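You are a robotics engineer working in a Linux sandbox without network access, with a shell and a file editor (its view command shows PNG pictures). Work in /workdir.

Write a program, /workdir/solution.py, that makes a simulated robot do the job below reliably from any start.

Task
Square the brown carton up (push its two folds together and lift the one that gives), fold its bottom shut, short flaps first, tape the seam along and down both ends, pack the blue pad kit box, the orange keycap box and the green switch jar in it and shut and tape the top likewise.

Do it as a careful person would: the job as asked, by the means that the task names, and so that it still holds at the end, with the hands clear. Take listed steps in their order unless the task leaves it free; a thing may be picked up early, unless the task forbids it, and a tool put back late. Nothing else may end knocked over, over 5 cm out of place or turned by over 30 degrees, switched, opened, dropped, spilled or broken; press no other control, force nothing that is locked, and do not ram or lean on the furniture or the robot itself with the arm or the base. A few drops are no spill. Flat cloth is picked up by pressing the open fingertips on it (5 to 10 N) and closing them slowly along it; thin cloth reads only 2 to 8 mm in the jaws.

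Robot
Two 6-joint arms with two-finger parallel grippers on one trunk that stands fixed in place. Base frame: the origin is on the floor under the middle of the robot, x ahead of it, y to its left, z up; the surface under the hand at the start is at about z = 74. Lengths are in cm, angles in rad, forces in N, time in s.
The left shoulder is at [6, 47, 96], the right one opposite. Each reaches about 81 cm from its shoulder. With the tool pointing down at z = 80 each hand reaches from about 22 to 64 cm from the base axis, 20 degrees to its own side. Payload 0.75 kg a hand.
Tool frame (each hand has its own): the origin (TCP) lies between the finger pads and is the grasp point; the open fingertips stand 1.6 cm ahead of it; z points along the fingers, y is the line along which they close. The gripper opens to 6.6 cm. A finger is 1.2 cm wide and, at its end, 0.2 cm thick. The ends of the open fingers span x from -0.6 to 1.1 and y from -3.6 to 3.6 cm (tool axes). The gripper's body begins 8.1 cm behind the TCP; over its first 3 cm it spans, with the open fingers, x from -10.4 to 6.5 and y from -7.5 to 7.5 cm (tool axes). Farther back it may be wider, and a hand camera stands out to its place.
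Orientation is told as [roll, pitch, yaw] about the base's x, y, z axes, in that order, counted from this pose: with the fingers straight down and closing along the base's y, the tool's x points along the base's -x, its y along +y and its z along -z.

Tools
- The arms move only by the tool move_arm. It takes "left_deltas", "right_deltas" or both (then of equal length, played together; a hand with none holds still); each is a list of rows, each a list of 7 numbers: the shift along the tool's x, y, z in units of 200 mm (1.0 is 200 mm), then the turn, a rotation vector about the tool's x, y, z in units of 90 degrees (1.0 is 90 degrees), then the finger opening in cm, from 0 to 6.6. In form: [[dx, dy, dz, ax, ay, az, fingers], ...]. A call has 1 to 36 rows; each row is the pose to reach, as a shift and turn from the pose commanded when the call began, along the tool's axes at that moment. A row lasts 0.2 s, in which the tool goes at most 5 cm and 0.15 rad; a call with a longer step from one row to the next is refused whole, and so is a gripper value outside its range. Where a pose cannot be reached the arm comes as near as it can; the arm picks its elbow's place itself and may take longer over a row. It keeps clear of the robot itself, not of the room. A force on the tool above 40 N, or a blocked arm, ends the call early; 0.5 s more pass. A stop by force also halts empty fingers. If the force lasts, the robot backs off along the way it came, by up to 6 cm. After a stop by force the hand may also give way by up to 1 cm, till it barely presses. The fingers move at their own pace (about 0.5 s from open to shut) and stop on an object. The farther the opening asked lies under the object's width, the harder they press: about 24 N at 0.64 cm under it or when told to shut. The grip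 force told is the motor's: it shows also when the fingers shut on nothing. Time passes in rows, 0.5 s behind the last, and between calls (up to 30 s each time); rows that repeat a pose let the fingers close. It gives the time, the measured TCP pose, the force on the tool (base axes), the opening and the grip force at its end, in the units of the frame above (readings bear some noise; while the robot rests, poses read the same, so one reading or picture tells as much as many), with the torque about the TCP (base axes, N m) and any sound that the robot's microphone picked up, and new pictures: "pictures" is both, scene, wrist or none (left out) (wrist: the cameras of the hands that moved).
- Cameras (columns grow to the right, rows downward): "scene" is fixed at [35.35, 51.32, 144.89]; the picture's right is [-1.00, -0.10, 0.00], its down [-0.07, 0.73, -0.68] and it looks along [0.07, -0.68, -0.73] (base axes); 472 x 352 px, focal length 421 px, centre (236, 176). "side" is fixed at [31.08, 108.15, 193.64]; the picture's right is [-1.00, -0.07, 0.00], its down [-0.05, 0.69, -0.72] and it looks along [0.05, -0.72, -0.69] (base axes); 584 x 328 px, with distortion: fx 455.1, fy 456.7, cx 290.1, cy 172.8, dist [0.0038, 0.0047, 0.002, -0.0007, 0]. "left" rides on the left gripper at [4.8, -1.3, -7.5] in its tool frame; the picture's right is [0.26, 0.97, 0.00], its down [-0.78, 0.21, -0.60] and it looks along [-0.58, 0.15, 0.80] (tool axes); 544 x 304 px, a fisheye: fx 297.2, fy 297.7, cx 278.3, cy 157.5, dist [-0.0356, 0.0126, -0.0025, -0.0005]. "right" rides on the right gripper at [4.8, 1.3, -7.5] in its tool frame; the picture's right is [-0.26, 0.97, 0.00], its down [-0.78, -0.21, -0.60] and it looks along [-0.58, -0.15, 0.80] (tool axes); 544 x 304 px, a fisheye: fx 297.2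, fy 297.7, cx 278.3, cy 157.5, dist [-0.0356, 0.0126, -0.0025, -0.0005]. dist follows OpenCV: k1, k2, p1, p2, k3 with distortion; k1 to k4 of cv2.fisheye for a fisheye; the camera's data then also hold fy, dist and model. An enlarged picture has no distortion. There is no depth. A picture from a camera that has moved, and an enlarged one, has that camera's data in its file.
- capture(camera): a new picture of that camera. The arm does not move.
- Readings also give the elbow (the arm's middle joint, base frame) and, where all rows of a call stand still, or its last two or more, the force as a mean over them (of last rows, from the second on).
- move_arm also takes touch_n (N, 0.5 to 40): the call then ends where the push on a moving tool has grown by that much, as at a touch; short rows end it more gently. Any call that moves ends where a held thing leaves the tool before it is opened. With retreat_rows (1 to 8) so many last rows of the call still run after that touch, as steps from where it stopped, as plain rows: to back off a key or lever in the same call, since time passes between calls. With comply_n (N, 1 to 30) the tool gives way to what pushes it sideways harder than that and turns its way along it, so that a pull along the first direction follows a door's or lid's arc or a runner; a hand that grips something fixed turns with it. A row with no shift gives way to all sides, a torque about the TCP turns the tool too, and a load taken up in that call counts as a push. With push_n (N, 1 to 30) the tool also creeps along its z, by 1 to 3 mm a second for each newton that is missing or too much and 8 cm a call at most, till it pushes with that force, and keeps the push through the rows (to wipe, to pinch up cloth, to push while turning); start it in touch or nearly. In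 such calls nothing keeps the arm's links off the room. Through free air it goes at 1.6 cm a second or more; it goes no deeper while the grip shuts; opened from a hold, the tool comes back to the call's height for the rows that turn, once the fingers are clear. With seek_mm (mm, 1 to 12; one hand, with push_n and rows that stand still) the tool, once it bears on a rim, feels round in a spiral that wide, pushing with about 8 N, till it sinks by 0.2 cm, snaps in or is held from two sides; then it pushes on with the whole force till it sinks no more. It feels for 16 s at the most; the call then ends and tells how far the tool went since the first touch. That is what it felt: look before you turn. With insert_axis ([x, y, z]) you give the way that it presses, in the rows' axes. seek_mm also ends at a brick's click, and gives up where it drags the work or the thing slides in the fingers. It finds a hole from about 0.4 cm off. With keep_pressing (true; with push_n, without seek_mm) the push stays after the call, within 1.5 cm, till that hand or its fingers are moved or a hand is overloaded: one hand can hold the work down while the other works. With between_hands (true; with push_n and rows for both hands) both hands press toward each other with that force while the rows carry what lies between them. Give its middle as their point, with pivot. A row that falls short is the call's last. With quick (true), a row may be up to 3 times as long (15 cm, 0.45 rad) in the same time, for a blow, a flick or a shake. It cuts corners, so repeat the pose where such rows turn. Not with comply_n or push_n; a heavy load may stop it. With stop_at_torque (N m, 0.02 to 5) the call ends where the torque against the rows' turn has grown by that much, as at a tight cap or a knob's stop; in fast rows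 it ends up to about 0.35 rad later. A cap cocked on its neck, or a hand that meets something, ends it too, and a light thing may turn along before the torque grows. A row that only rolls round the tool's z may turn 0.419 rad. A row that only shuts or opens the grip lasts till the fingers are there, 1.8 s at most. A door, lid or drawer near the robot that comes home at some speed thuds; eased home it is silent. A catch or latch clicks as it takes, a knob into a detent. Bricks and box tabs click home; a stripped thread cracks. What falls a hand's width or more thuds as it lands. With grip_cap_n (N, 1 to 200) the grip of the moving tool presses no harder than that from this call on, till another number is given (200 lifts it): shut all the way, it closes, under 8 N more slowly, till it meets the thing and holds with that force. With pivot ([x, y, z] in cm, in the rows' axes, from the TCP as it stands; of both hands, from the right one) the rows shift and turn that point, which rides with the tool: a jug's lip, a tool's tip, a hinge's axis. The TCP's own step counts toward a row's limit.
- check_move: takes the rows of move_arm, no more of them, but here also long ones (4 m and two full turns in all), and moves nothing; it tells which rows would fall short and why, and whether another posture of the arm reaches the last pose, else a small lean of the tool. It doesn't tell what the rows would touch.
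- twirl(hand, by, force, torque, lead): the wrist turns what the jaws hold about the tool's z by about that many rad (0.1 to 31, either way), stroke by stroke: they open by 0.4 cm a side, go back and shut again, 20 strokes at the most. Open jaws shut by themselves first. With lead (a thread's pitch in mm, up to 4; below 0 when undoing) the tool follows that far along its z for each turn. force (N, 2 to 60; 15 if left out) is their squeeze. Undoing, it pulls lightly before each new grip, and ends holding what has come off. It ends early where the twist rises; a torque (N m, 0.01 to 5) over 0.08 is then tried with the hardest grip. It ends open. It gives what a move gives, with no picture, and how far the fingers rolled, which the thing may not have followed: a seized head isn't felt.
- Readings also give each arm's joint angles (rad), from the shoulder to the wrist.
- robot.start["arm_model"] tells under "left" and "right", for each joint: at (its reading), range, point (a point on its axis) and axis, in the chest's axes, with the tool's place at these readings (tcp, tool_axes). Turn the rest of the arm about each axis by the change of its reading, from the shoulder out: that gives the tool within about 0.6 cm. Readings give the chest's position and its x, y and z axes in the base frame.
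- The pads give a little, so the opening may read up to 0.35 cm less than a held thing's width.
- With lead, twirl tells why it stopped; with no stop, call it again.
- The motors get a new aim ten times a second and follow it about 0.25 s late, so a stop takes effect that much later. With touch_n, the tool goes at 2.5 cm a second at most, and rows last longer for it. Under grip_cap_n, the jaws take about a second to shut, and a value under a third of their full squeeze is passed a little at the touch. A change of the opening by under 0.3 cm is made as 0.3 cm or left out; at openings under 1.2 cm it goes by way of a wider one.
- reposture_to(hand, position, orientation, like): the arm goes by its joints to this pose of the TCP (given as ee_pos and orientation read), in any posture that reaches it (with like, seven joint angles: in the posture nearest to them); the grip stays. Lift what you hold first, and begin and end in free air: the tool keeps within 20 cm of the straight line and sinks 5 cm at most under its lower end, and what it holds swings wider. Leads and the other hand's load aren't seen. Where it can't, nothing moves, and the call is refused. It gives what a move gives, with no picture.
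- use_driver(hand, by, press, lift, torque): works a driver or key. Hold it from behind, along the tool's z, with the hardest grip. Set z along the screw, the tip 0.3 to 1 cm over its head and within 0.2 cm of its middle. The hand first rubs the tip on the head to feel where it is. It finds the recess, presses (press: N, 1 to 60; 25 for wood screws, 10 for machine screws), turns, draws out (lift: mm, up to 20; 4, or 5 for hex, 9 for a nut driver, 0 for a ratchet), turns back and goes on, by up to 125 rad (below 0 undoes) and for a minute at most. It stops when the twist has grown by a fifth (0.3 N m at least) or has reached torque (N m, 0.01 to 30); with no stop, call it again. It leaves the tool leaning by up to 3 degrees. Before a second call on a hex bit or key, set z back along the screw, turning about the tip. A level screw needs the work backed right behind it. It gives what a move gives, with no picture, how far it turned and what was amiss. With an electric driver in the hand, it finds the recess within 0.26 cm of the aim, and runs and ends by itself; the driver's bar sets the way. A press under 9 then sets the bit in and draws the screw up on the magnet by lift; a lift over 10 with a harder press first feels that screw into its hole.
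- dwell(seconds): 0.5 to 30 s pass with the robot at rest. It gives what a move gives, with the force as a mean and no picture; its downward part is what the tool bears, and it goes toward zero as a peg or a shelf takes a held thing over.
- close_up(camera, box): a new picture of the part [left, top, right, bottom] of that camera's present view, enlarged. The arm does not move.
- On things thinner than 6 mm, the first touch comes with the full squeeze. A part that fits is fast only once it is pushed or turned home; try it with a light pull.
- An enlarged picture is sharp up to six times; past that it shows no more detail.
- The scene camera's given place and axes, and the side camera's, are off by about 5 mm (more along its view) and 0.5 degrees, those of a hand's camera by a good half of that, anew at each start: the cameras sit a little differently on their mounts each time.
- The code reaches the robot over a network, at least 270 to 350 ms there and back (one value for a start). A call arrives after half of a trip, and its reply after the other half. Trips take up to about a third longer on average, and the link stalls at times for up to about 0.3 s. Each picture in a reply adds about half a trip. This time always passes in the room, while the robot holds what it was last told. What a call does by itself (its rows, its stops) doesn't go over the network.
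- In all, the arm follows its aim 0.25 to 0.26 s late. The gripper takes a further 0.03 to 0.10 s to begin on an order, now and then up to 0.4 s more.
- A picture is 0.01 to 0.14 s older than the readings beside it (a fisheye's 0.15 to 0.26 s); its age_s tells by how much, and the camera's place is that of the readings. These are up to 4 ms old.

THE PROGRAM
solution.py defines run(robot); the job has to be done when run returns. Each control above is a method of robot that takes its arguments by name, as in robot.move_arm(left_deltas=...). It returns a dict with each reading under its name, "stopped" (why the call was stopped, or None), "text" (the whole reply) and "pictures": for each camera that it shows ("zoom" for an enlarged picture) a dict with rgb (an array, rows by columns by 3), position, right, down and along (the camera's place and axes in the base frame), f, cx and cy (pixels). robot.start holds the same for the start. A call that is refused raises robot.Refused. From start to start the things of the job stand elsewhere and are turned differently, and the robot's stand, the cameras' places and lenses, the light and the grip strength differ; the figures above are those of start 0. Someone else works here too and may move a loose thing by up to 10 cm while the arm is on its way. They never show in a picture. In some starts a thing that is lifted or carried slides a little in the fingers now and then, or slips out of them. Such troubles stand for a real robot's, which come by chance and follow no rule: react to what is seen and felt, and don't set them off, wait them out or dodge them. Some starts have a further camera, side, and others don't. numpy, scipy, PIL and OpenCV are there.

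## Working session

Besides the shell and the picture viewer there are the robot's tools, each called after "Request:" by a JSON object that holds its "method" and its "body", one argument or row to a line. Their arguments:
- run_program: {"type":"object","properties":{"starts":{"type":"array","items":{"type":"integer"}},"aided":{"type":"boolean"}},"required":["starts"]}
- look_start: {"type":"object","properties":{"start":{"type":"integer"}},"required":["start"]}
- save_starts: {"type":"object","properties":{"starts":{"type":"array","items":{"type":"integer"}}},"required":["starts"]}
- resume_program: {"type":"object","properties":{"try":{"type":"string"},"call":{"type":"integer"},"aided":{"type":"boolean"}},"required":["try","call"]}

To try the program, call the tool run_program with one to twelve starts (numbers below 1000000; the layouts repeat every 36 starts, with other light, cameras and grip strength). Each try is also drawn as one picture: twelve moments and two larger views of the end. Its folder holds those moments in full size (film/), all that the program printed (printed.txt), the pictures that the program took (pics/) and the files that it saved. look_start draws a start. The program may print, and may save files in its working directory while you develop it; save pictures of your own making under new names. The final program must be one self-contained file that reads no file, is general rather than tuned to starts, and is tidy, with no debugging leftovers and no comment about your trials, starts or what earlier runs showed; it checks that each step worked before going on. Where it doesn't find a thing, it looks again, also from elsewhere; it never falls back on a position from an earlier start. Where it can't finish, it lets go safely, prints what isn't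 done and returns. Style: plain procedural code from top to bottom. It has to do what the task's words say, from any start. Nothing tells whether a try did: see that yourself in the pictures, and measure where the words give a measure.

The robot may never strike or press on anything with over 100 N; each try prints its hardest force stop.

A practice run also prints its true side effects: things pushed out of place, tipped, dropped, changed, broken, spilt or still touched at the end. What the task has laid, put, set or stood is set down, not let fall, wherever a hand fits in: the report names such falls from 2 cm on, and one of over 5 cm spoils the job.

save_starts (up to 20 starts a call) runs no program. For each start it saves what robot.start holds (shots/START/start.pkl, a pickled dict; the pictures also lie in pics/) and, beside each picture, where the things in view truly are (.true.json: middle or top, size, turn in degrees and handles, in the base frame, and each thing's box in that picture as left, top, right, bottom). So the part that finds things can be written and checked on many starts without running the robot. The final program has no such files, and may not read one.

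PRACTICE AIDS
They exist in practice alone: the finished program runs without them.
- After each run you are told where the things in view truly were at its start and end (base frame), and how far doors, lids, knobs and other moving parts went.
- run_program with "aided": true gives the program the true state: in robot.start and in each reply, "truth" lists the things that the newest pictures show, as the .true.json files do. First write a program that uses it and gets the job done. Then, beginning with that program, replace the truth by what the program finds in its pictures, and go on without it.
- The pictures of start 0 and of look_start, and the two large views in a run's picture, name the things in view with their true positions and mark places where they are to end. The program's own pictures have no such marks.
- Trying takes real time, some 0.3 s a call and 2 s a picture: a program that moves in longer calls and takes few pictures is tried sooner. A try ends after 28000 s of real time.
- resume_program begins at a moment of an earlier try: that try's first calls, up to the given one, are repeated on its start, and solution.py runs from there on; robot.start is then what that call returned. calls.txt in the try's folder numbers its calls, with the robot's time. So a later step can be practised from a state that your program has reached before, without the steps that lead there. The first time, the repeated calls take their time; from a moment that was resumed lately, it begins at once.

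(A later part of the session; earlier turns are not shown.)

Request:
{"method": "run_program", "body": {
  "starts": [235,238,240,242,232,241,243,244,245,246,247,248]
}}

```text
start 235: the program ran to its end; ended at 1077 s after 544 calls; force stops 0; side effects: carton back is still touched; picture: runs/111_start235/film.png
truly, at the start (base frame, cm): brown carton middle [48.2, -4.4, 74.2], turned -87.0 degrees; blue pad kit box middle [47.6, 16.2, 75.9], turned 89.0 degrees; brown carton inside top [43.8, -4.7, 81.8], turned -87.0 degrees; orange keycap box middle [57.3, 15.6, 75.3], turned 97.0 degrees; green switch jar middle [66.1, 15.2, 76.2], turned -113.0 degrees; brown carton back bottom flap middle [40.2, -19.9, 75.1], turned to 0.0 degrees (shut 90.0, open 0.0); brown carton front bottom flap middle [39.4, -4.9, 74.2], turned to 0.0 degrees (shut 90.0, open 0.0); brown carton left bottom flap middle [39.5, -1.4, 74.8], turned to 0.0 degrees (shut 90.0, open 0.0); brown carton left wall middle [48.0, -0.9, 74.8], turned to 2.0 degrees (shut 90.0, open 0.0); brown carton back wall middle [49.1, -19.4, 75.1], turned to 178.0 degrees (shut 90.0, open 0.0); brown carton left top flap middle [56.5, -0.4, 74.8], turned to 0.0 degrees (shut 90.0, open 0.0); brown carton back top flap middle [57.9, -18.9, 75.1], turned to 0.0 degrees (shut 90.0, open 0.0); brown carton front top flap middle [57.1, -3.9, 74.2], turned to 0.0 degrees (shut 90.0, open 0.0); green plug middle [53.4, 48.5, 74.5], turned -90.0 degrees; green cable middle [43.8, 53.5, 74.3]
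truly, at the end (base frame, cm): brown carton middle [35.5, -10.6, 88.3], turned 64.0 degrees; blue pad kit box middle [45.1, 25.5, 75.9], turned 176.0 degrees; brown carton inside top [27.5, -7.0, 89.7], turned 64.0 degrees; orange keycap box middle [57.3, 15.6, 75.3], turned 97.0 degrees; green switch jar middle [57.2, 34.1, 76.3], turned -111.0 degrees; brown carton left bottom flap middle [24.5, -13.3, 88.6], turned to 89.8 degrees (shut 90.0, open 0.0); brown carton front bottom flap middle [30.4, -8.8, 91.6], turned to 90.1 degrees (shut 90.0, open 0.0); brown carton left wall middle [24.6, -16.6, 83.6], turned to 87.9 degrees (shut 90.0, open 0.0); brown carton right bottom flap middle [30.6, -0.2, 91.3], turned to 89.8 degrees (shut 90.0, open 0.0); brown carton right wall middle [34.2, 3.1, 87.8], turned to 87.9 degrees (shut 90.0, open 0.0); brown carton back bottom flap middle [24.4, -4.7, 89.0], turned to 90.1 degrees (shut 90.0, open 0.0); brown carton left top flap middle [28.0, -16.6, 75.8], turned to 0.4 degrees (shut 90.0, open 0.0); brown carton front top flap middle [39.1, -10.7, 80.2], turned to -1.0 degrees (shut 90.0, open 0.0); brown carton right top flap middle [37.6, 3.0, 80.0], turned to 0.9 degrees (shut 90.0, open 0.0); brown carton back wall middle [23.3, -2.9, 83.0], turned to 92.1 degrees (shut 90.0, open 0.0); brown carton back top flap middle [26.8, -2.9, 74.9], turned to -0.8 degrees (shut 90.0, open 0.0)
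truly, parts that move: brown carton back bottom flap turns from 90 (shut) to 0 (open) degrees: 0 at the start, -4 to 90.4 on the way, 90.1 at the end; brown carton front bottom flap turns from 90 (shut) to 0 (open) degrees: 0 at the start, -3.9 to 90.4 on the way, 90.1 at the end; brown carton left bottom flap turns from 90 (shut) to 0 (open) degrees: 0 at the start, 0 to 150.5 on the way, 89.8 at the end; brown carton left wall turns from 90 (shut) to 0 (open) degrees: 2 at the start, 2 to 135 on the way, 87.9 at the end; brown carton back wall turns from 90 (shut) to 0 (open) degrees: 178 at the start, 45 to 178 on the way, 92.1 at the end; brown carton left top flap turns from 90 (shut) to 0 (open) degrees: 0 at the start, -1.2 to 0.4 on the way, 0.4 at the end; brown carton back top flap turns from 90 (shut) to 0 (open) degrees: 0 at the start, -7.3 to 4.3 on the way, -0.8 at the end; brown carton front top flap turns from 90 (shut) to 0 (open) degrees: 0 at the start, -4.2 to 4.4 on the way, -1 at the end
Not done: the carton does not stand as it should, and the steps after that are not done

start 238: the program ran to its end; ended at 2804 s after 1505 calls; force stops 0; side effects: none; picture: runs/111_start238/film.png
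truly, at the start (base frame, cm): brown carton middle [38.0, -5.5, 74.2], turned -104.0 degrees; blue pad kit box middle [33.1, 16.5, 75.9], turned -94.0 degrees; brown carton inside top [33.7, -4.5, 81.8], turned -104.0 degrees; orange keycap box middle [45.2, 17.8, 75.3], turned 76.0 degrees; green switch jar middle [55.1, 12.4, 76.2], turned -73.0 degrees; brown carton back wall middle [34.4, -20.1, 75.1], turned to 178.0 degrees (shut 90.0, open 0.0); brown carton left wall middle [38.8, -2.1, 74.8], turned to 2.0 degrees (shut 90.0, open 0.0); brown carton back bottom flap middle [25.8, -18.0, 75.1], turned to 0.0 degrees (shut 90.0, open 0.0); brown carton front bottom flap middle [29.4, -3.4, 74.2], turned to 0.0 degrees (shut 90.0, open 0.0); brown carton left bottom flap middle [30.6, -0.1, 74.8], turned to 0.0 degrees (shut 90.0, open 0.0); brown carton back top flap middle [43.1, -22.2, 75.1], turned to 0.0 degrees (shut 90.0, open 0.0); brown carton front top flap middle [46.6, -7.6, 74.2], turned to 0.0 degrees (shut 90.0, open 0.0); brown carton left top flap middle [47.1, -4.1, 74.8], turned to 0.0 degrees (shut 90.0, open 0.0); green plug middle [43.4, 43.5, 74.5], turned -90.0 degrees; leaflet middle [66.8, -18.9, 87.3], turned -92.0 degrees; green cable middle [33.8, 48.5, 74.3]
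truly, at the end (base frame, cm): brown carton middle [37.1, 4.7, 79.2], turned -9.0 degrees; blue pad kit box middle [42.9, -4.5, 76.6], turned 84.0 degrees; orange keycap box middle [29.0, -2.4, 76.0], turned -96.0 degrees; brown carton back top flap middle [35.3, -6.7, 84.3], turned to 90.3 degrees (shut 90.0, open 0.0); brown carton front top flap middle [36.5, 0.9, 84.3], turned to 90.3 degrees (shut 90.0, open 0.0); brown carton back wall middle [34.7, -10.5, 79.2], turned to 89.9 degrees (shut 90.0, open 0.0); brown carton left top flap middle [28.6, -1.8, 83.9], turned to 90.0 degrees (shut 90.0, open 0.0); brown carton left wall middle [24.9, -1.2, 79.2], turned to 90.1 degrees (shut 90.0, open 0.0); brown carton right top flap middle [43.2, -4.0, 83.9], turned to 90.0 degrees (shut 90.0, open 0.0); brown carton back bottom flap middle [35.3, -6.7, 74.2], turned to 90.0 degrees (shut 90.0, open 0.0); brown carton front bottom flap middle [36.5, 0.9, 74.2], turned to 90.0 degrees (shut 90.0, open 0.0); brown carton left bottom flap middle [28.6, -1.8, 74.5], turned to 89.7 degrees (shut 90.0, open 0.0)
truly, parts that move: brown carton back wall turns from 90 (shut) to 0 (open) degrees: 178 at the start, 45 to 178 on the way, 89.9 at the end; brown carton left wall turns from 90 (shut) to 0 (open) degrees: 2 at the start, 2 to 135 on the way, 90.1 at the end; brown carton back bottom flap turns from 90 (shut) to 0 (open) degrees: 0 at the start, -5.4 to 90.3 on the way, 90 at the end; brown carton front bottom flap turns from 90 (shut) to 0 (open) degrees: 0 at the start, -5.5 to 90.3 on the way, 90 at the end; brown carton left bottom flap turns from 90 (shut) to 0 (open) degrees: 0 at the start, 0 to 146.1 on the way, 89.7 at the end; brown carton back top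 flap turns from 90 (shut) to 0 (open) degrees: 0 at the start, -64.2 to 90.3 on the way, 90.3 at the end; brown carton front top flap turns from 90 (shut) to 0 (open) degrees: 0 at the start, -74.1 to 90.3 on the way, 90.3 at the end; brown carton left top flap turns from 90 (shut) to 0 (open) degrees: 0 at the start, 0 to 144.5 on the way, 90 at the end
The carton is packed, shut and taped.

start 240: the program ran to its end; ended at 2362 s after 1304 calls; force stops 0; side effects: none; picture: runs/111_start240/film.png
truly, at the start (base frame, cm): brown carton middle [40.2, 1.9, 74.2], turned -109.0 degrees; blue pad kit box middle [25.4, 14.1, 75.9], turned -89.0 degrees; brown carton inside top [36.0, 3.3, 81.8], turned -109.0 degrees; orange keycap box middle [37.5, 28.2, 75.3], turned 43.0 degrees; green switch jar middle [53.1, 15.5, 76.2], turned -97.0 degrees; brown carton back bottom flap middle [27.0, -9.5, 75.1], turned to 0.0 degrees (shut 90.0, open 0.0); brown carton right bottom flap middle [26.3, -13.0, 74.4], turned to -0.0 degrees (shut 90.0, open 0.0); brown carton back wall middle [35.4, -12.3, 75.1], turned to 178.0 degrees (shut 90.0, open 0.0); brown carton right wall middle [34.3, -15.7, 74.4], turned to 2.0 degrees (shut 90.0, open 0.0); brown carton front bottom flap middle [31.8, 4.7, 74.2], turned to 0.0 degrees (shut 90.0, open 0.0); green plug middle [38.4, 48.5, 74.5], turned -90.0 degrees; brown carton left bottom flap middle [33.3, 7.9, 74.8], turned to 0.0 degrees (shut 90.0, open 0.0); brown carton back top flap middle [43.9, -15.2, 75.1], turned to 0.0 degrees (shut 90.0, open 0.0); brown carton right top flap middle [42.4, -18.4, 74.4], turned to -0.0 degrees (shut 90.0, open 0.0); brown carton left wall middle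 [41.3, 5.2, 74.8], turned to 2.0 degrees (shut 90.0, open 0.0); second keyboard half middle [49.8, 53.7, 76.1], turned -90.0 degrees
truly, at the end (base frame, cm): brown carton middle [37.8, 5.2, 79.2], turned -14.0 degrees; blue pad kit box middle [42.1, -3.8, 76.6], turned 74.0 degrees; orange keycap box middle [29.5, -0.9, 76.0], turned 74.0 degrees; green switch jar middle [36.0, -0.2, 76.6], turned 11.0 degrees; brown carton front top flap middle [36.9, 1.5, 84.3], turned to 90.3 degrees (shut 90.0, open 0.0); brown carton left top flap middle [28.8, -0.5, 83.9], turned to 90.0 degrees (shut 90.0, open 0.0); brown carton back top flap middle [35.0, -6.0, 84.3], turned to 90.3 degrees (shut 90.0, open 0.0); brown carton back wall middle [34.1, -9.7, 79.2], turned to 90.1 degrees (shut 90.0, open 0.0); brown carton left wall middle [25.1, 0.4, 79.2], turned to 89.9 degrees (shut 90.0, open 0.0); red tape gun middle [44.9, -47.4, 76.9], turned -19.0 degrees; brown carton right top flap middle [43.1, -4.0, 83.9], turned to 90.0 degrees (shut 90.0, open 0.0); green plug middle [38.4, 48.5, 74.5], turned -90.0 degrees; green cable middle [28.8, 53.5, 74.3]; brown carton left bottom flap middle [28.8, -0.5, 74.5], turned to 89.7 degrees (shut 90.0, open 0.0); brown carton front bottom flap middle [36.9, 1.5, 74.2], turned to 90.0 degrees (shut 90.0, open 0.0); brown carton back bottom flap middle [35.0, -6.0, 74.2], turned to 90.0 degrees (shut 90.0, open 0.0)
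truly, parts that move: brown carton back bottom flap turns from 90 (shut) to 0 (open) degrees: 0 at the start, -3.6 to 90.3 on the way, 90 at the end; brown carton right bottom flap turns from 90 (shut) to 0 (open) degrees: -0 at the start, -0.1 to 150.2 on the way, 89.7 at the end; brown carton back wall turns from 90 (shut) to 0 (open) degrees: 178 at the start, 45 to 178 on the way, 90.1 at the end; brown carton right wall turns from 90 (shut) to 0 (open) degrees: 2 at the start, 2 to 135 on the way, 89.9 at the end; brown carton front bottom flap turns from 90 (shut) to 0 (open) degrees: 0 at the start, -2.9 to 90.3 on the way, 90 at the end; brown carton left bottom flap turns from 90 (shut) to 0 (open) degrees: 0 at the start, 0 to 146.7 on the way, 89.7 at the end; brown carton back top flap turns from 90 (shut) to 0 (open) degrees: 0 at the start, -68.2 to 90.3 on the way, 90.3 at the end; brown carton right top flap turns from 90 (shut) to 0 (open) degrees: -0 at the start, -0.1 to 129.9 on the way, 90 at the end
The carton is packed, shut and taped.

start 242: the program ran to its end; ended at 2033 s after 1135 calls; force stops 1, the hardest at 40 N; side effects: none; picture: runs/111_start242/film.png
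truly, at the start (base frame, cm): brown carton middle [33.5, -1.1, 74.2], turned -70.0 degrees; blue pad kit box middle [27.6, 18.2, 75.9], turned 156.0 degrees; brown carton inside top [29.3, -2.6, 81.8], turned -70.0 degrees; orange keycap box middle [39.3, 23.5, 75.3], turned -93.0 degrees; green switch jar middle [46.9, 19.3, 76.2], turned -95.0 degrees; brown carton left wall middle [32.3, 2.2, 74.8], turned to 2.0 degrees (shut 90.0, open 0.0); brown carton back wall middle [38.6, -15.1, 75.1], turned to 178.0 degrees (shut 90.0, open 0.0); brown carton front bottom flap middle [25.1, -4.1, 74.2], turned to 0.0 degrees (shut 90.0, open 0.0); brown carton left bottom flap middle [24.3, -0.7, 74.8], turned to 0.0 degrees (shut 90.0, open 0.0); brown carton front top flap middle [41.8, 2.0, 74.2], turned to 0.0 degrees (shut 90.0, open 0.0); brown carton left top flap middle [40.3, 5.2, 74.8], turned to 0.0 degrees (shut 90.0, open 0.0); brown carton back bottom flap middle [30.3, -18.2, 75.1], turned to 0.0 degrees (shut 90.0, open 0.0); brown carton back top flap middle [47.0, -12.1, 75.1], turned to 0.0 degrees (shut 90.0, open 0.0); brown carton right wall middle [39.8, -18.5, 74.4], turned to 2.0 degrees (shut 90.0, open 0.0); brown carton right bottom flap middle [31.8, -21.3, 74.4], turned to -0.0 degrees (shut 90.0, open 0.0); brown carton right top flap middle [47.8, -15.5, 74.4], turned to -0.0 degrees (shut 90.0, open 0.0)
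truly, at the end (base frame, cm): brown carton middle [37.5, 5.5, 79.2], turned -12.0 degrees; blue pad kit box middle [42.6, -2.7, 76.6], turned -105.0 degrees; orange keycap box middle [30.3, -0.8, 76.0], turned 77.0 degrees; green switch jar middle [36.1, 0.4, 76.6], turned 17.0 degrees; brown carton front top flap middle [36.7, 1.7, 84.3], turned to 90.3 degrees (shut 90.0, open 0.0); brown carton left top flap middle [28.7, -0.5, 83.9], turned to 90.0 degrees (shut 90.0, open 0.0); brown carton back top flap middle [35.0, -5.8, 84.3], turned to 90.3 degrees (shut 90.0, open 0.0); brown carton back wall middle [34.2, -9.6, 79.2], turned to 89.8 degrees (shut 90.0, open 0.0); red tape gun middle [38.4, -48.1, 76.9], turned -32.0 degrees; brown carton left wall middle [25.0, 0.3, 79.2], turned to 90.2 degrees (shut 90.0, open 0.0); brown carton right top flap middle [43.1, -3.6, 83.9], turned to 90.0 degrees (shut 90.0, open 0.0); green plug middle [38.4, 48.5, 74.5], turned -90.0 degrees; green cable middle [28.8, 53.5, 74.3]; brown carton front bottom flap middle [36.7, 1.7, 74.2], turned to 90.0 degrees (shut 90.0, open 0.0); brown carton back bottom flap middle [35.0, -5.8, 74.2], turned to 90.0 degrees (shut 90.0, open 0.0)
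truly, parts that move: brown carton left wall turns from 90 (shut) to 0 (open) degrees: 2 at the start, 2 to 135 on the way, 90.2 at the end; brown carton back wall turns from 90 (shut) to 0 (open) degrees: 178 at the start, 45 to 178 on the way, 89.8 at the end; brown carton front bottom flap turns from 90 (shut) to 0 (open) degrees: 0 at the start, -5.4 to 90.3 on the way, 90 at the end; brown carton left bottom flap turns from 90 (shut) to 0 (open) degrees: 0 at the start, 0 to 148.8 on the way, 89.7 at the end; brown carton front top flap turns from 90 (shut) to 0 (open) degrees: 0 at the start, -63.8 to 90.3 on the way, 90.3 at the end; brown carton left top flap turns from 90 (shut) to 0 (open) degrees: 0 at the start, -1.3 to 145.9 on the way, 90 at the end; brown carton back bottom flap turns from 90 (shut) to 0 (open) degrees: 0 at the start, -5.1 to 90.3 on the way, 90 at the end; brown carton back top flap turns from 90 (shut) to 0 (open) degrees: 0 at the start, -64 to 90.3 on the way, 90.3 at the end
The carton is packed, shut and taped.

start 232: the program ran to its end; ended at 2024 s after 1101 calls; force stops 0; side effects: none; picture: runs/111_start232/film.png
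truly, at the start (base frame, cm): brown carton middle [41.9, -14.7, 74.2], turned -100.0 degrees; blue pad kit box middle [34.0, 6.0, 75.9], turned 0.0 degrees; brown carton inside top [37.5, -13.9, 81.8], turned -100.0 degrees; orange keycap box middle [42.2, 17.7, 75.3], turned 165.0 degrees; green switch jar middle [54.5, 9.0, 76.2], turned -102.0 degrees; brown carton left bottom flap middle [34.1, -9.8, 74.8], turned to 0.0 degrees (shut 90.0, open 0.0); brown carton front bottom flap middle [33.2, -13.2, 74.2], turned to 0.0 degrees (shut 90.0, open 0.0); brown carton back bottom flap middle [30.6, -28.0, 75.1], turned to 0.0 degrees (shut 90.0, open 0.0); brown carton left wall middle [42.5, -11.2, 74.8], turned to 2.0 degrees (shut 90.0, open 0.0); brown carton back wall middle [39.4, -29.4, 75.1], turned to 178.0 degrees (shut 90.0, open 0.0); brown carton right bottom flap middle [30.4, -31.5, 74.4], turned to -0.0 degrees (shut 90.0, open 0.0); brown carton right wall middle [38.8, -32.9, 74.4], turned to 2.0 degrees (shut 90.0, open 0.0); brown carton left top flap middle [50.9, -12.6, 74.8], turned to 0.0 degrees (shut 90.0, open 0.0); brown carton front top flap middle [50.7, -16.2, 74.2], turned to 0.0 degrees (shut 90.0, open 0.0); brown carton back top flap middle [48.2, -30.9, 75.1], turned to 0.0 degrees (shut 90.0, open 0.0); green plug middle [43.4, 38.5, 74.5], turned -90.0 degrees
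truly, at the end (base frame, cm): brown carton middle [38.4, 6.1, 79.2], turned -15.0 degrees; blue pad kit box middle [42.2, -3.4, 76.6], turned 73.0 degrees; orange keycap box middle [30.3, -0.3, 76.0], turned -106.0 degrees; green switch jar middle [36.4, 0.0, 76.6], turned -130.0 degrees; brown carton front top flap middle [37.4, 2.4, 84.3], turned to 90.3 degrees (shut 90.0, open 0.0); brown carton left top flap middle [29.2, 0.6, 83.9], turned to 90.0 degrees (shut 90.0, open 0.0); brown carton back top flap middle [35.3, -5.1, 84.3], turned to 90.3 degrees (shut 90.0, open 0.0); green cable middle [33.8, 43.5, 74.3]; brown carton left wall middle [25.5, 1.6, 79.2], turned to 90.2 degrees (shut 90.0, open 0.0); brown carton back wall middle [34.3, -8.7, 79.2], turned to 89.8 degrees (shut 90.0, open 0.0); green plug middle [43.4, 38.5, 74.5], turned -90.0 degrees; brown carton right top flap middle [43.4, -3.2, 83.9], turned to 90.0 degrees (shut 90.0, open 0.0); brown carton left bottom flap middle [29.2, 0.6, 74.5], turned to 89.7 degrees (shut 90.0, open 0.0); brown carton front bottom flap middle [37.4, 2.4, 74.2], turned to 90.0 degrees (shut 90.0, open 0.0); green plug middle [43.4, 48.5, 74.5], turned -90.0 degrees
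truly, parts that move: brown carton left bottom flap turns from 90 (shut) to 0 (open) degrees: 0 at the start, 0 to 148.1 on the way, 89.7 at the end; brown carton front bottom flap turns from 90 (shut) to 0 (open) degrees: 0 at the start, -6.9 to 90.3 on the way, 90 at the end; brown carton back bottom flap turns from 90 (shut) to 0 (open) degrees: 0 at the start, -6.3 to 90.3 on the way, 90 at the end; brown carton left wall turns from 90 (shut) to 0 (open) degrees: 2 at the start, 2 to 135 on the way, 90.2 at the end; brown carton back wall turns from 90 (shut) to 0 (open) degrees: 178 at the start, 45 to 178 on the way, 89.8 at the end; brown carton right bottom flap turns from 90 (shut) to 0 (open) degrees: -0 at the start, -0 to 152.5 on the way, 89.7 at the end; brown carton right wall turns from 90 (shut) to 0 (open) degrees: 2 at the start, 2 to 135 on the way, 90.2 at the end; brown carton left top flap turns from 90 (shut) to 0 (open) degrees: 0 at the start, -2.3 to 142.8 on the way, 90 at the end
The carton is packed, shut and taped.

start 241: the program ran to its end; ended at 1980 s after 1092 calls; force stops 0; side effects: none; picture: runs/111_start241/film.png
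truly, at the start (base frame, cm): brown carton middle [43.5, -15.7, 74.2], turned -74.0 degrees; blue pad kit box middle [37.7, 16.5, 75.9], turned -83.0 degrees; brown carton inside top [39.2, -16.9, 81.8], turned -74.0 degrees; orange keycap box middle [46.7, 14.6, 75.3], turned -78.0 degrees; green switch jar middle [57.1, 8.9, 76.2], turned -105.0 degrees; brown carton left bottom flap middle [34.3, -14.6, 74.8], turned to 0.0 degrees (shut 90.0, open 0.0); brown carton front bottom flap middle [34.9, -18.1, 74.2], turned to 0.0 degrees (shut 90.0, open 0.0); brown carton left wall middle [42.5, -12.3, 74.8], turned to 2.0 degrees (shut 90.0, open 0.0); brown carton back bottom flap middle [39.0, -32.5, 75.1], turned to 0.0 degrees (shut 90.0, open 0.0); brown carton left top flap middle [50.7, -10.0, 74.8], turned to 0.0 degrees (shut 90.0, open 0.0); brown carton back wall middle [47.6, -30.1, 75.1], turned to 178.0 degrees (shut 90.0, open 0.0); brown carton front top flap middle [52.0, -13.3, 74.2], turned to 0.0 degrees (shut 90.0, open 0.0); brown carton right bottom flap middle [40.4, -35.8, 74.4], turned to -0.0 degrees (shut 90.0, open 0.0); brown carton right wall middle [48.5, -33.5, 74.4], turned to 2.0 degrees (shut 90.0, open 0.0); brown carton back top flap middle [56.1, -27.7, 75.1], turned to 0.0 degrees (shut 90.0, open 0.0); green plug middle [48.4, 38.5, 74.5], turned -90.0 degrees
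truly, at the end (base frame, cm): brown carton middle [37.8, 4.9, 79.2], turned -12.0 degrees; blue pad kit box middle [42.7, -3.2, 76.6], turned 79.0 degrees; orange keycap box middle [30.5, -1.0, 76.0], turned 79.0 degrees; green switch jar middle [36.7, -0.3, 76.6], turned 21.0 degrees; brown carton front top flap middle [37.0, 1.2, 84.3], turned to 90.3 degrees (shut 90.0, open 0.0); brown carton left top flap middle [29.2, -1.0, 83.9], turned to 90.0 degrees (shut 90.0, open 0.0); brown carton back top flap middle [35.7, -6.4, 84.3], turned to 90.3 degrees (shut 90.0, open 0.0); brown carton back wall middle [34.8, -10.2, 79.2], turned to 91.1 degrees (shut 90.0, open 0.0); brown carton left wall middle [25.4, -0.3, 79.2], turned to 88.9 degrees (shut 90.0, open 0.0); green cable middle [38.8, 43.5, 74.3]; brown carton right top flap middle [43.5, -4.3, 83.9], turned to 90.0 degrees (shut 90.0, open 0.0); green plug middle [48.4, 38.5, 74.5], turned -90.0 degrees; brown carton left bottom flap middle [29.2, -1.0, 74.5], turned to 89.7 degrees (shut 90.0, open 0.0); brown carton front bottom flap middle [37.0, 1.2, 74.2], turned to 90.0 degrees (shut 90.0, open 0.0); brown carton back bottom flap middle [35.7, -6.4, 74.2], turned to 90.0 degrees (shut 90.0, open 0.0)
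truly, parts that move: brown carton left bottom flap turns from 90 (shut) to 0 (open) degrees: 0 at the start, 0 to 153.8 on the way, 89.7 at the end; brown carton front bottom flap turns from 90 (shut) to 0 (open) degrees: 0 at the start, 0 to 90.3 on the way, 90 at the end; brown carton left wall turns from 90 (shut) to 0 (open) degrees: 2 at the start, 2 to 135 on the way, 88.9 at the end; brown carton back bottom flap turns from 90 (shut) to 0 (open) degrees: 0 at the start, 0 to 90.3 on the way, 90 at the end; brown carton left top flap turns from 90 (shut) to 0 (open) degrees: 0 at the start, 0 to 147.3 on the way, 90 at the end; brown carton back wall turns from 90 (shut) to 0 (open) degrees: 178 at the start, 45 to 178 on the way, 91.1 at the end; brown carton front top flap turns from 90 (shut) to 0 (open) degrees: 0 at the start, -64.1 to 90.3 on the way, 90.3 at the end; brown carton right bottom flap turns from 90 (shut) to 0 (open) degrees: -0 at the start, -0 to 149.5 on the way, 89.7 at the end
The carton is packed, shut and taped.

start 243: the program ran to its end; ended at 2196 s after 1203 calls; force stops 0; side effects: none; picture: runs/111_start243/film.png
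truly, at the start (base frame, cm): brown carton middle [41.9, -18.0, 74.2], turned -88.0 degrees; blue pad kit box middle [36.2, 13.1, 75.9], turned -99.0 degrees; brown carton inside top [37.5, -18.2, 81.8], turned -88.0 degrees; orange keycap box middle [45.4, 4.3, 75.3], turned -103.0 degrees; green switch jar middle [55.3, 9.0, 76.2], turned -90.0 degrees; brown carton back bottom flap middle [33.7, -33.3, 75.1], turned to 0.0 degrees (shut 90.0, open 0.0); brown carton back wall middle [42.5, -33.0, 75.1], turned to 178.0 degrees (shut 90.0, open 0.0); brown carton right bottom flap middle [34.2, -36.8, 74.4], turned to -0.0 degrees (shut 90.0, open 0.0); brown carton right wall middle [42.7, -36.5, 74.4], turned to 2.0 degrees (shut 90.0, open 0.0); brown carton front bottom flap middle [33.1, -18.4, 74.2], turned to 0.0 degrees (shut 90.0, open 0.0); brown carton left bottom flap middle [33.3, -14.8, 74.8], turned to 0.0 degrees (shut 90.0, open 0.0); brown carton left wall middle [41.8, -14.5, 74.8], turned to 2.0 degrees (shut 90.0, open 0.0); brown carton back top flap middle [51.4, -32.6, 75.1], turned to 0.0 degrees (shut 90.0, open 0.0); brown carton right top flap middle [51.2, -36.2, 74.4], turned to -0.0 degrees (shut 90.0, open 0.0); brown carton front top flap middle [50.8, -17.7, 74.2], turned to 0.0 degrees (shut 90.0, open 0.0); brown carton left top flap middle [50.3, -14.2, 74.8], turned to 0.0 degrees (shut 90.0, open 0.0)
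truly, at the end (base frame, cm): brown carton middle [39.4, 5.7, 79.2], turned -20.0 degrees; brown carton left top flap middle [29.9, 0.9, 83.9], turned to 90.0 degrees (shut 90.0, open 0.0); brown carton front top flap middle [38.1, 2.1, 84.3], turned to 90.3 degrees (shut 90.0, open 0.0); brown carton back top flap middle [35.5, -5.2, 84.3], turned to 90.3 degrees (shut 90.0, open 0.0); green cable middle [33.8, 43.5, 74.3]; brown carton left wall middle [26.3, 2.2, 79.2], turned to 89.8 degrees (shut 90.0, open 0.0); brown carton back wall middle [34.2, -8.8, 79.2], turned to 90.2 degrees (shut 90.0, open 0.0); green plug middle [43.4, 38.5, 74.5], turned -90.0 degrees; brown carton right top flap middle [43.8, -4.0, 83.9], turned to 90.0 degrees (shut 90.0, open 0.0); red tape gun middle [44.2, -51.3, 76.9], turned -2.0 degrees; green plug middle [43.4, 48.5, 74.5], turned -90.0 degrees; brown carton left bottom flap middle [29.9, 0.9, 74.5], turned to 89.7 degrees (shut 90.0, open 0.0); brown carton front bottom flap middle [38.1, 2.1, 74.2], turned to 90.0 degrees (shut 90.0, open 0.0)
truly, parts that move: brown carton back bottom flap turns from 90 (shut) to 0 (open) degrees: 0 at the start, -4.9 to 90.3 on the way, 90 at the end; brown carton back wall turns from 90 (shut) to 0 (open) degrees: 178 at the start, 45 to 178 on the way, 90.2 at the end; brown carton right bottom flap turns from 90 (shut) to 0 (open) degrees: -0 at the start, -0 to 151.9 on the way, 89.7 at the end; brown carton right wall turns from 90 (shut) to 0 (open) degrees: 2 at the start, 2 to 135 on the way, 89.8 at the end; brown carton front bottom flap turns from 90 (shut) to 0 (open) degrees: 0 at the start, -4.9 to 90.3 on the way, 90 at the end; brown carton left bottom flap turns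 from 90 (shut) to 0 (open) degrees: 0 at the start, 0 to 146.6 on the way, 89.7 at the end; brown carton left wall turns from 90 (shut) to 0 (open) degrees: 2 at the start, 2 to 135 on the way, 89.8 at the end; brown carton back top flap turns from 90 (shut) to 0 (open) degrees: 0 at the start, -65.9 to 90.3 on the way, 90.3 at the end
The carton is packed, shut and taped.

start 244: the program ran to its end; ended at 1952 s after 1030 calls; force stops 0; side effects: none; picture: runs/111_start244/film.png
truly, at the start (base frame, cm): brown carton middle [46.4, -6.2, 74.2], turned -106.0 degrees; blue pad kit box middle [32.9, 18.1, 75.9], turned 38.0 degrees; brown carton inside top [42.1, -5.0, 81.8], turned -106.0 degrees; orange keycap box middle [46.5, 24.4, 75.3], turned -93.0 degrees; green switch jar middle [55.3, 18.2, 76.2], turned -100.0 degrees; brown carton back bottom flap middle [33.8, -18.3, 75.1], turned to 0.0 degrees (shut 90.0, open 0.0); brown carton back wall middle [42.3, -20.7, 75.1], turned to 178.0 degrees (shut 90.0, open 0.0); brown carton front bottom flap middle [37.8, -3.8, 74.2], turned to 0.0 degrees (shut 90.0, open 0.0); brown carton back top flap middle [50.9, -23.1, 75.1], turned to 0.0 degrees (shut 90.0, open 0.0); brown carton left bottom flap middle [39.2, -0.6, 74.8], turned to 0.0 degrees (shut 90.0, open 0.0); brown carton left wall middle [47.3, -2.9, 74.8], turned to 2.0 degrees (shut 90.0, open 0.0); brown carton front top flap middle [54.9, -8.7, 74.2], turned to 0.0 degrees (shut 90.0, open 0.0); brown carton left top flap middle [55.5, -5.2, 74.8], turned to 0.0 degrees (shut 90.0, open 0.0); leaflet middle [70.5, -13.6, 87.3], turned -91.0 degrees; red tape gun middle [44.6, -45.6, 76.9], turned 4.0 degrees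; green plug middle [43.4, 48.5, 74.5], turned -90.0 degrees
truly, at the end (base frame, cm): brown carton middle [38.7, 5.4, 79.2], turned -17.0 degrees; blue pad kit box middle [42.8, -3.9, 76.6], turned 75.0 degrees; orange keycap box middle [30.5, -0.7, 76.0], turned 76.0 degrees; green switch jar middle [36.8, -0.5, 76.6], turned 3.0 degrees; brown carton left top flap middle [29.5, 0.3, 83.9], turned to 90.0 degrees (shut 90.0, open 0.0); brown carton front top flap middle [37.6, 1.8, 84.3], turned to 90.3 degrees (shut 90.0, open 0.0); brown carton back top flap middle [35.5, -5.7, 84.3], turned to 90.3 degrees (shut 90.0, open 0.0); red tape gun middle [43.1, -44.3, 76.9], turned 19.0 degrees; brown carton back wall middle [34.4, -9.3, 79.2], turned to 91.1 degrees (shut 90.0, open 0.0); brown carton left wall middle [25.8, 1.4, 79.2], turned to 88.9 degrees (shut 90.0, open 0.0); brown carton right top flap middle [43.5, -4.2, 83.9], turned to 90.0 degrees (shut 90.0, open 0.0); brown carton left bottom flap middle [29.5, 0.3, 74.5], turned to 89.7 degrees (shut 90.0, open 0.0); green plug middle [43.4, 48.5, 74.5], turned -90.0 degrees; green cable middle [33.8, 53.5, 74.3]; brown carton front bottom flap middle [37.6, 1.8, 74.2], turned to 90.0 degrees (shut 90.0, open 0.0); brown carton back bottom flap middle [35.5, -5.7, 74.2], turned to 90.0 degrees (shut 90.0, open 0.0)
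truly, parts that move: brown carton back bottom flap turns from 90 (shut) to 0 (open) degrees: 0 at the start, -4.4 to 90.3 on the way, 90 at the end; brown carton back wall turns from 90 (shut) to 0 (open) degrees: 178 at the start, 45 to 178 on the way, 91.1 at the end; brown carton front bottom flap turns from 90 (shut) to 0 (open) degrees: 0 at the start, -4.4 to 90.3 on the way, 90 at the end; brown carton back top flap turns from 90 (shut) to 0 (open) degrees: 0 at the start, -69.8 to 90.3 on the way, 90.3 at the end; brown carton left bottom flap turns from 90 (shut) to 0 (open) degrees: 0 at the start, 0 to 150.3 on the way, 89.7 at the end; brown carton left wall turns from 90 (shut) to 0 (open) degrees: 2 at the start, 2 to 135 on the way, 88.9 at the end; brown carton front top flap turns from 90 (shut) to 0 (open) degrees: 0 at the start, -68.7 to 90.3 on the way, 90.3 at the end; brown carton left top flap turns from 90 (shut) to 0 (open) degrees: 0 at the start, -1.9 to 145.6 on the way, 90 at the end
The carton is packed, shut and taped.

start 245: the program ran to its end; ended at 2089 s after 1189 calls; force stops 0; side effects: none; picture: runs/111_start245/film.png
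truly, at the start (base frame, cm): brown carton middle [43.1, 2.8, 74.2], turned -86.0 degrees; blue pad kit box middle [25.8, 18.1, 75.9], turned -99.0 degrees; brown carton inside top [38.6, 2.4, 81.8], turned -86.0 degrees; orange keycap box middle [39.2, 25.6, 75.3], turned -46.0 degrees; green switch jar middle [51.8, 18.8, 76.2], turned -100.0 degrees; brown carton front bottom flap middle [34.2, 2.1, 74.2], turned to 0.0 degrees (shut 90.0, open 0.0); brown carton left bottom flap middle [34.4, 5.7, 74.8], turned to 0.0 degrees (shut 90.0, open 0.0); brown carton back bottom flap middle [35.3, -12.8, 75.1], turned to 0.0 degrees (shut 90.0, open 0.0); brown carton right bottom flap middle [36.0, -16.3, 74.4], turned to -0.0 degrees (shut 90.0, open 0.0); brown carton left wall middle [42.8, 6.3, 74.8], turned to 2.0 degrees (shut 90.0, open 0.0); brown carton back wall middle [44.2, -12.2, 75.1], turned to 178.0 degrees (shut 90.0, open 0.0); brown carton right wall middle [44.5, -15.7, 74.4], turned to 2.0 degrees (shut 90.0, open 0.0); brown carton left top flap middle [51.3, 6.9, 74.8], turned to 0.0 degrees (shut 90.0, open 0.0); brown carton front top flap middle [52.0, 3.4, 74.2], turned to 0.0 degrees (shut 90.0, open 0.0); brown carton back top flap middle [53.1, -11.5, 75.1], turned to 0.0 degrees (shut 90.0, open 0.0); brown carton right top flap middle [52.9, -15.1, 74.4], turned to -0.0 degrees (shut 90.0, open 0.0)
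truly, at the end (base frame, cm): brown carton middle [36.9, 5.9, 79.2], turned -9.0 degrees; blue pad kit box middle [42.6, -2.8, 76.6], turned 77.0 degrees; orange keycap box middle [29.0, -1.2, 76.0], turned 82.0 degrees; green switch jar middle [34.9, -0.1, 76.6], turned 25.0 degrees; brown carton front top flap middle [36.3, 2.1, 84.3], turned to 90.3 degrees (shut 90.0, open 0.0); brown carton left top flap middle [28.4, -0.6, 83.9], turned to 90.0 degrees (shut 90.0, open 0.0); brown carton back top flap middle [35.1, -5.5, 84.3], turned to 90.3 degrees (shut 90.0, open 0.0); brown carton back wall middle [34.5, -9.3, 79.2], turned to 90.2 degrees (shut 90.0, open 0.0); brown carton left wall middle [24.6, 0.0, 79.2], turned to 89.8 degrees (shut 90.0, open 0.0); brown carton right top flap middle [42.9, -2.9, 83.9], turned to 90.0 degrees (shut 90.0, open 0.0); green cable middle [28.8, 53.5, 74.3]; red tape gun middle [50.0, -46.6, 76.9], turned -14.0 degrees; brown carton front bottom flap middle [36.3, 2.1, 74.2], turned to 90.0 degrees (shut 90.0, open 0.0); brown carton left bottom flap middle [28.4, -0.6, 74.5], turned to 89.7 degrees (shut 90.0, open 0.0); brown carton back bottom flap middle [35.1, -5.5, 74.2], turned to 90.0 degrees (shut 90.0, open 0.0)
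truly, parts that move: brown carton front bottom flap turns from 90 (shut) to 0 (open) degrees: 0 at the start, -3.9 to 90.3 on the way, 90 at the end; brown carton left bottom flap turns from 90 (shut) to 0 (open) degrees: 0 at the start, 0 to 150.9 on the way, 89.7 at the end; brown carton back bottom flap turns from 90 (shut) to 0 (open) degrees: 0 at the start, -4.6 to 90.3 on the way, 90 at the end; brown carton right bottom flap turns from 90 (shut) to 0 (open) degrees: -0 at the start, -0 to 151.7 on the way, 89.7 at the end; brown carton left wall turns from 90 (shut) to 0 (open) degrees: 2 at the start, 2 to 135 on the way, 89.8 at the end; brown carton back wall turns from 90 (shut) to 0 (open) degrees: 178 at the start, 45 to 178 on the way, 90.2 at the end; brown carton right wall turns from 90 (shut) to 0 (open) degrees: 2 at the start, 2 to 135 on the way, 89.8 at the end; brown carton left top flap turns from 90 (shut) to 0 (open) degrees: 0 at the start, -2.1 to 145.8 on the way, 90 at the end
The carton is packed, shut and taped.

start 246: the program ran to its end; ended at 2045 s after 1127 calls; force stops 0; side effects: none; picture: runs/111_start246/film.png
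truly, at the start (base frame, cm): brown carton middle [47.3, -14.0, 74.2], turned -90.0 degrees; blue pad kit box middle [35.4, 10.1, 75.9], turned 87.0 degrees; brown carton inside top [42.8, -14.0, 81.8], turned -90.0 degrees; orange keycap box middle [49.8, 11.0, 75.3], turned -90.0 degrees; green switch jar middle [60.3, 9.0, 76.2], turned -90.0 degrees; brown carton front bottom flap middle [38.4, -14.0, 74.2], turned to 0.0 degrees (shut 90.0, open 0.0); brown carton back bottom flap middle [38.4, -29.0, 75.1], turned to 0.0 degrees (shut 90.0, open 0.0); brown carton left bottom flap middle [38.8, -10.5, 74.8], turned to 0.0 degrees (shut 90.0, open 0.0); brown carton right bottom flap middle [38.8, -32.5, 74.4], turned to -0.0 degrees (shut 90.0, open 0.0); brown carton back wall middle [47.3, -29.0, 75.1], turned to 178.0 degrees (shut 90.0, open 0.0); brown carton left wall middle [47.3, -10.5, 74.8], turned to 2.0 degrees (shut 90.0, open 0.0); brown carton right wall middle [47.3, -32.5, 74.4], turned to 2.0 degrees (shut 90.0, open 0.0); brown carton front top flap middle [56.2, -14.0, 74.2], turned to 0.0 degrees (shut 90.0, open 0.0); brown carton back top flap middle [56.2, -29.0, 75.1], turned to 0.0 degrees (shut 90.0, open 0.0); brown carton left top flap middle [55.8, -10.5, 74.8], turned to 0.0 degrees (shut 90.0, open 0.0); brown carton right top flap middle [55.8, -32.5, 74.4], turned to -0.0 degrees (shut 90.0, open 0.0)
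truly, at the end (base frame, cm): brown carton middle [37.8, 5.7, 79.2], turned -14.0 degrees; blue pad kit box middle [41.5, -3.0, 76.6], turned -106.0 degrees; orange keycap box middle [29.9, 0.4, 76.0], turned 75.0 degrees; green switch jar middle [35.6, 0.8, 76.6], turned 32.0 degrees; brown carton front top flap middle [36.9, 2.0, 84.3], turned to 90.3 degrees (shut 90.0, open 0.0); brown carton left top flap middle [28.9, 0.0, 83.9], turned to 90.0 degrees (shut 90.0, open 0.0); brown carton back top flap middle [35.1, -5.6, 84.3], turned to 90.2 degrees (shut 90.0, open 0.0); brown carton back wall middle [34.2, -9.3, 79.2], turned to 90.6 degrees (shut 90.0, open 0.0); brown carton left wall middle [25.2, 0.9, 79.2], turned to 89.4 degrees (shut 90.0, open 0.0); green cable middle [38.8, 43.5, 74.3]; brown carton right top flap middle [43.1, -3.6, 83.9], turned to 90.0 degrees (shut 90.0, open 0.0); green plug middle [48.4, 38.5, 74.5], turned -90.0 degrees; brown carton front bottom flap middle [36.9, 2.0, 74.2], turned to 90.0 degrees (shut 90.0, open 0.0); red tape gun middle [49.0, -52.7, 76.9], turned -13.0 degrees; brown carton back bottom flap middle [35.1, -5.6, 74.2], turned to 90.0 degrees (shut 90.0, open 0.0)
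truly, parts that move: brown carton front bottom flap turns from 90 (shut) to 0 (open) degrees: 0 at the start, -4.4 to 90.3 on the way, 90 at the end; brown carton back bottom flap turns from 90 (shut) to 0 (open) degrees: 0 at the start, -3.1 to 90.3 on the way, 90 at the end; brown carton left bottom flap turns from 90 (shut) to 0 (open) degrees: 0 at the start, 0 to 152.9 on the way, 89.7 at the end; brown carton right bottom flap turns from 90 (shut) to 0 (open) degrees: -0 at the start, -0 to 148.9 on the way, 89.7 at the end; brown carton back wall turns from 90 (shut) to 0 (open) degrees: 178 at the start, 45 to 178 on the way, 90.6 at the end; brown carton left wall turns from 90 (shut) to 0 (open) degrees: 2 at the start, 2 to 135 on the way, 89.4 at the end; brown carton right wall turns from 90 (shut) to 0 (open) degrees: 2 at the start, 2 to 135 on the way, 89.4 at the end; brown carton front top flap turns from 90 (shut) to 0 (open) degrees: 0 at the start, -62.7 to 90.3 on the way, 90.3 at the end
The carton is packed, shut and taped.

start 247: the program ran to its end; ended at 1981 s after 1084 calls; force stops 0; side effects: none; picture: runs/111_start247/film.png
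truly, at the start (base frame, cm): brown carton middle [39.8, -22.2, 74.2], turned -86.0 degrees; blue pad kit box middle [25.6, 5.5, 75.9], turned 62.0 degrees; brown carton inside top [35.3, -22.5, 81.8], turned -86.0 degrees; orange keycap box middle [39.8, 4.9, 75.3], turned 64.0 degrees; green switch jar middle [50.4, 1.7, 76.2], turned -97.0 degrees; brown carton back wall middle [40.9, -37.1, 75.1], turned to 178.0 degrees (shut 90.0, open 0.0); brown carton back bottom flap middle [32.0, -37.7, 75.1], turned to 0.0 degrees (shut 90.0, open 0.0); brown carton back top flap middle [49.7, -36.5, 75.1], turned to 0.0 degrees (shut 90.0, open 0.0); brown carton front bottom flap middle [30.9, -22.8, 74.2], turned to 0.0 degrees (shut 90.0, open 0.0); brown carton front top flap middle [48.6, -21.5, 74.2], turned to 0.0 degrees (shut 90.0, open 0.0); brown carton left wall middle [39.5, -18.7, 74.8], turned to 2.0 degrees (shut 90.0, open 0.0); red tape gun middle [40.6, -58.6, 76.9], turned -21.0 degrees; brown carton left bottom flap middle [31.1, -19.3, 74.8], turned to 0.0 degrees (shut 90.0, open 0.0); brown carton left top flap middle [48.0, -18.1, 74.8], turned to 0.0 degrees (shut 90.0, open 0.0); leaflet middle [68.5, -16.8, 87.3], turned -101.0 degrees
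truly, at the end (base frame, cm): brown carton middle [36.1, 5.6, 79.2], turned -8.0 degrees; blue pad kit box middle [41.4, -3.1, 76.6], turned -99.0 degrees; orange keycap box middle [28.6, -0.8, 76.0], turned -99.0 degrees; green switch jar middle [35.2, 0.3, 76.6], turned 19.0 degrees; brown carton front top flap middle [35.6, 1.8, 84.3], turned to 90.2 degrees (shut 90.0, open 0.0); green cable middle [28.8, 38.5, 74.3]; green plug middle [38.4, 33.5, 74.5], turned -90.0 degrees; brown carton left top flap middle [27.8, -1.0, 83.9], turned to 89.9 degrees (shut 90.0, open 0.0); brown carton back top flap middle [34.6, -5.9, 84.3], turned to 90.2 degrees (shut 90.0, open 0.0); brown carton back wall middle [34.0, -9.6, 79.2], turned to 90.3 degrees (shut 90.0, open 0.0); green plug middle [38.4, 43.5, 74.5], turned -90.0 degrees; brown carton left wall middle [24.0, -0.5, 79.2], turned to 89.7 degrees (shut 90.0, open 0.0); second keyboard half middle [49.8, 38.7, 76.1], turned -90.0 degrees; brown carton right top flap middle [42.4, -3.1, 83.9], turned to 89.9 degrees (shut 90.0, open 0.0); blue plug middle [38.1, 48.2, 74.4], turned -90.0 degrees; brown carton front bottom flap middle [35.6, 1.8, 74.2], turned to 90.0 degrees (shut 90.0, open 0.0)
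truly, parts that move: brown carton back wall turns from 90 (shut) to 0 (open) degrees: 178 at the start, 45 to 178 on the way, 90.3 at the end; brown carton back bottom flap turns from 90 (shut) to 0 (open) degrees: 0 at the start, -3.9 to 90.3 on the way, 90 at the end; brown carton back top flap turns from 90 (shut) to 0 (open) degrees: 0 at the start, -67.2 to 90.3 on the way, 90.2 at the end; brown carton front bottom flap turns from 90 (shut) to 0 (open) degrees: 0 at the start, -5.5 to 90.3 on the way, 90 at the end; brown carton front top flap turns from 90 (shut) to 0 (open) degrees: 0 at the start, -66.1 to 90.3 on the way, 90.2 at the end; brown carton left wall turns from 90 (shut) to 0 (open) degrees: 2 at the start, 2 to 135 on the way, 89.7 at the end; brown carton left bottom flap turns from 90 (shut) to 0 (open) degrees: 0 at the start, 0 to 148.5 on the way, 89.7 at the end; brown carton left top flap turns from 90 (shut) to 0 (open) degrees: 0 at the start, -0.7 to 146 on the way, 89.9 at the end
The carton is packed, shut and taped.

start 248: the program ran to its end; ended at 2174 s after 1245 calls; force stops 0; side effects: none; picture: runs/111_start248/film.png
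truly, at the start (base frame, cm): brown carton middle [37.3, -4.0, 74.2], turned -90.0 degrees; blue pad kit box middle [28.5, 14.5, 75.9], turned 125.0 degrees; brown carton inside top [32.8, -4.0, 81.8], turned -90.0 degrees; orange keycap box middle [40.9, 19.8, 75.3], turned 77.0 degrees; green switch jar middle [50.3, 19.0, 76.2], turned -90.0 degrees; brown carton left wall middle [37.3, -0.5, 74.8], turned to 2.0 degrees (shut 90.0, open 0.0); brown carton left bottom flap middle [28.8, -0.5, 74.8], turned to 0.0 degrees (shut 90.0, open 0.0); brown carton front bottom flap middle [28.4, -4.0, 74.2], turned to 0.0 degrees (shut 90.0, open 0.0); brown carton back wall middle [37.3, -19.0, 75.1], turned to 178.0 degrees (shut 90.0, open 0.0); brown carton back bottom flap middle [28.4, -19.0, 75.1], turned to 0.0 degrees (shut 90.0, open 0.0); brown carton left top flap middle [45.8, -0.5, 74.8], turned to 0.0 degrees (shut 90.0, open 0.0); brown carton front top flap middle [46.2, -4.0, 74.2], turned to 0.0 degrees (shut 90.0, open 0.0); brown carton back top flap middle [46.2, -19.0, 75.1], turned to 0.0 degrees (shut 90.0, open 0.0); leaflet middle [68.3, -10.0, 87.3], turned -90.0 degrees; green plug middle [38.4, 48.5, 74.5], turned -90.0 degrees; red tape gun middle [39.3, -42.0, 76.9], turned -10.0 degrees
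truly, at the end (base frame, cm): brown carton middle [35.7, 5.6, 79.2], turned -11.0 degrees; blue pad kit box middle [40.8, -3.6, 76.6], turned -101.0 degrees; orange keycap box middle [28.4, -1.2, 76.0], turned -104.0 degrees; green switch jar middle [33.9, -0.7, 76.6], turned 19.0 degrees; brown carton front top flap middle [35.0, 1.8, 84.3], turned to 90.3 degrees (shut 90.0, open 0.0); brown carton left top flap middle [27.2, -0.6, 83.9], turned to 90.0 degrees (shut 90.0, open 0.0); red tape gun middle [40.5, -42.0, 76.9], turned -12.0 degrees; brown carton back top flap middle [33.9, -5.8, 84.3], turned to 90.3 degrees (shut 90.0, open 0.0); brown carton back wall middle [33.2, -9.6, 79.2], turned to 91.2 degrees (shut 90.0, open 0.0); brown carton left wall middle [23.5, 0.1, 79.2], turned to 88.8 degrees (shut 90.0, open 0.0); brown carton right top flap middle [41.7, -3.4, 83.9], turned to 90.0 degrees (shut 90.0, open 0.0); green plug middle [38.4, 48.5, 74.5], turned -90.0 degrees; green cable middle [28.8, 53.5, 74.3]; brown carton front bottom flap middle [35.0, 1.8, 74.2], turned to 90.0 degrees (shut 90.0, open 0.0); brown carton back bottom flap middle [33.9, -5.8, 74.2], turned to 90.0 degrees (shut 90.0, open 0.0)
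truly, parts that move: brown carton left wall turns from 90 (shut) to 0 (open) degrees: 2 at the start, 2 to 135 on the way, 88.8 at the end; brown carton left bottom flap turns from 90 (shut) to 0 (open) degrees: 0 at the start, 0 to 146.4 on the way, 89.7 at the end; brown carton front bottom flap turns from 90 (shut) to 0 (open) degrees: 0 at the start, -4.2 to 90.3 on the way, 90 at the end; brown carton back wall turns from 90 (shut) to 0 (open) degrees: 178 at the start, 45 to 178 on the way, 91.2 at the end; brown carton back bottom flap turns from 90 (shut) to 0 (open) degrees: 0 at the start, -4.8 to 90.3 on the way, 90 at the end; brown carton left top flap turns from 90 (shut) to 0 (open) degrees: 0 at the start, -2 to 144.3 on the way, 90 at the end; brown carton front top flap turns from 90 (shut) to 0 (open) degrees: 0 at the start, -67.5 to 90.3 on the way, 90.3 at the end; brown carton back top flap turns from 90 (shut) to 0 (open) degrees: 0 at the start, -63.8 to 90.3 on the way, 90.3 at the end
The carton is packed, shut and taped.
```

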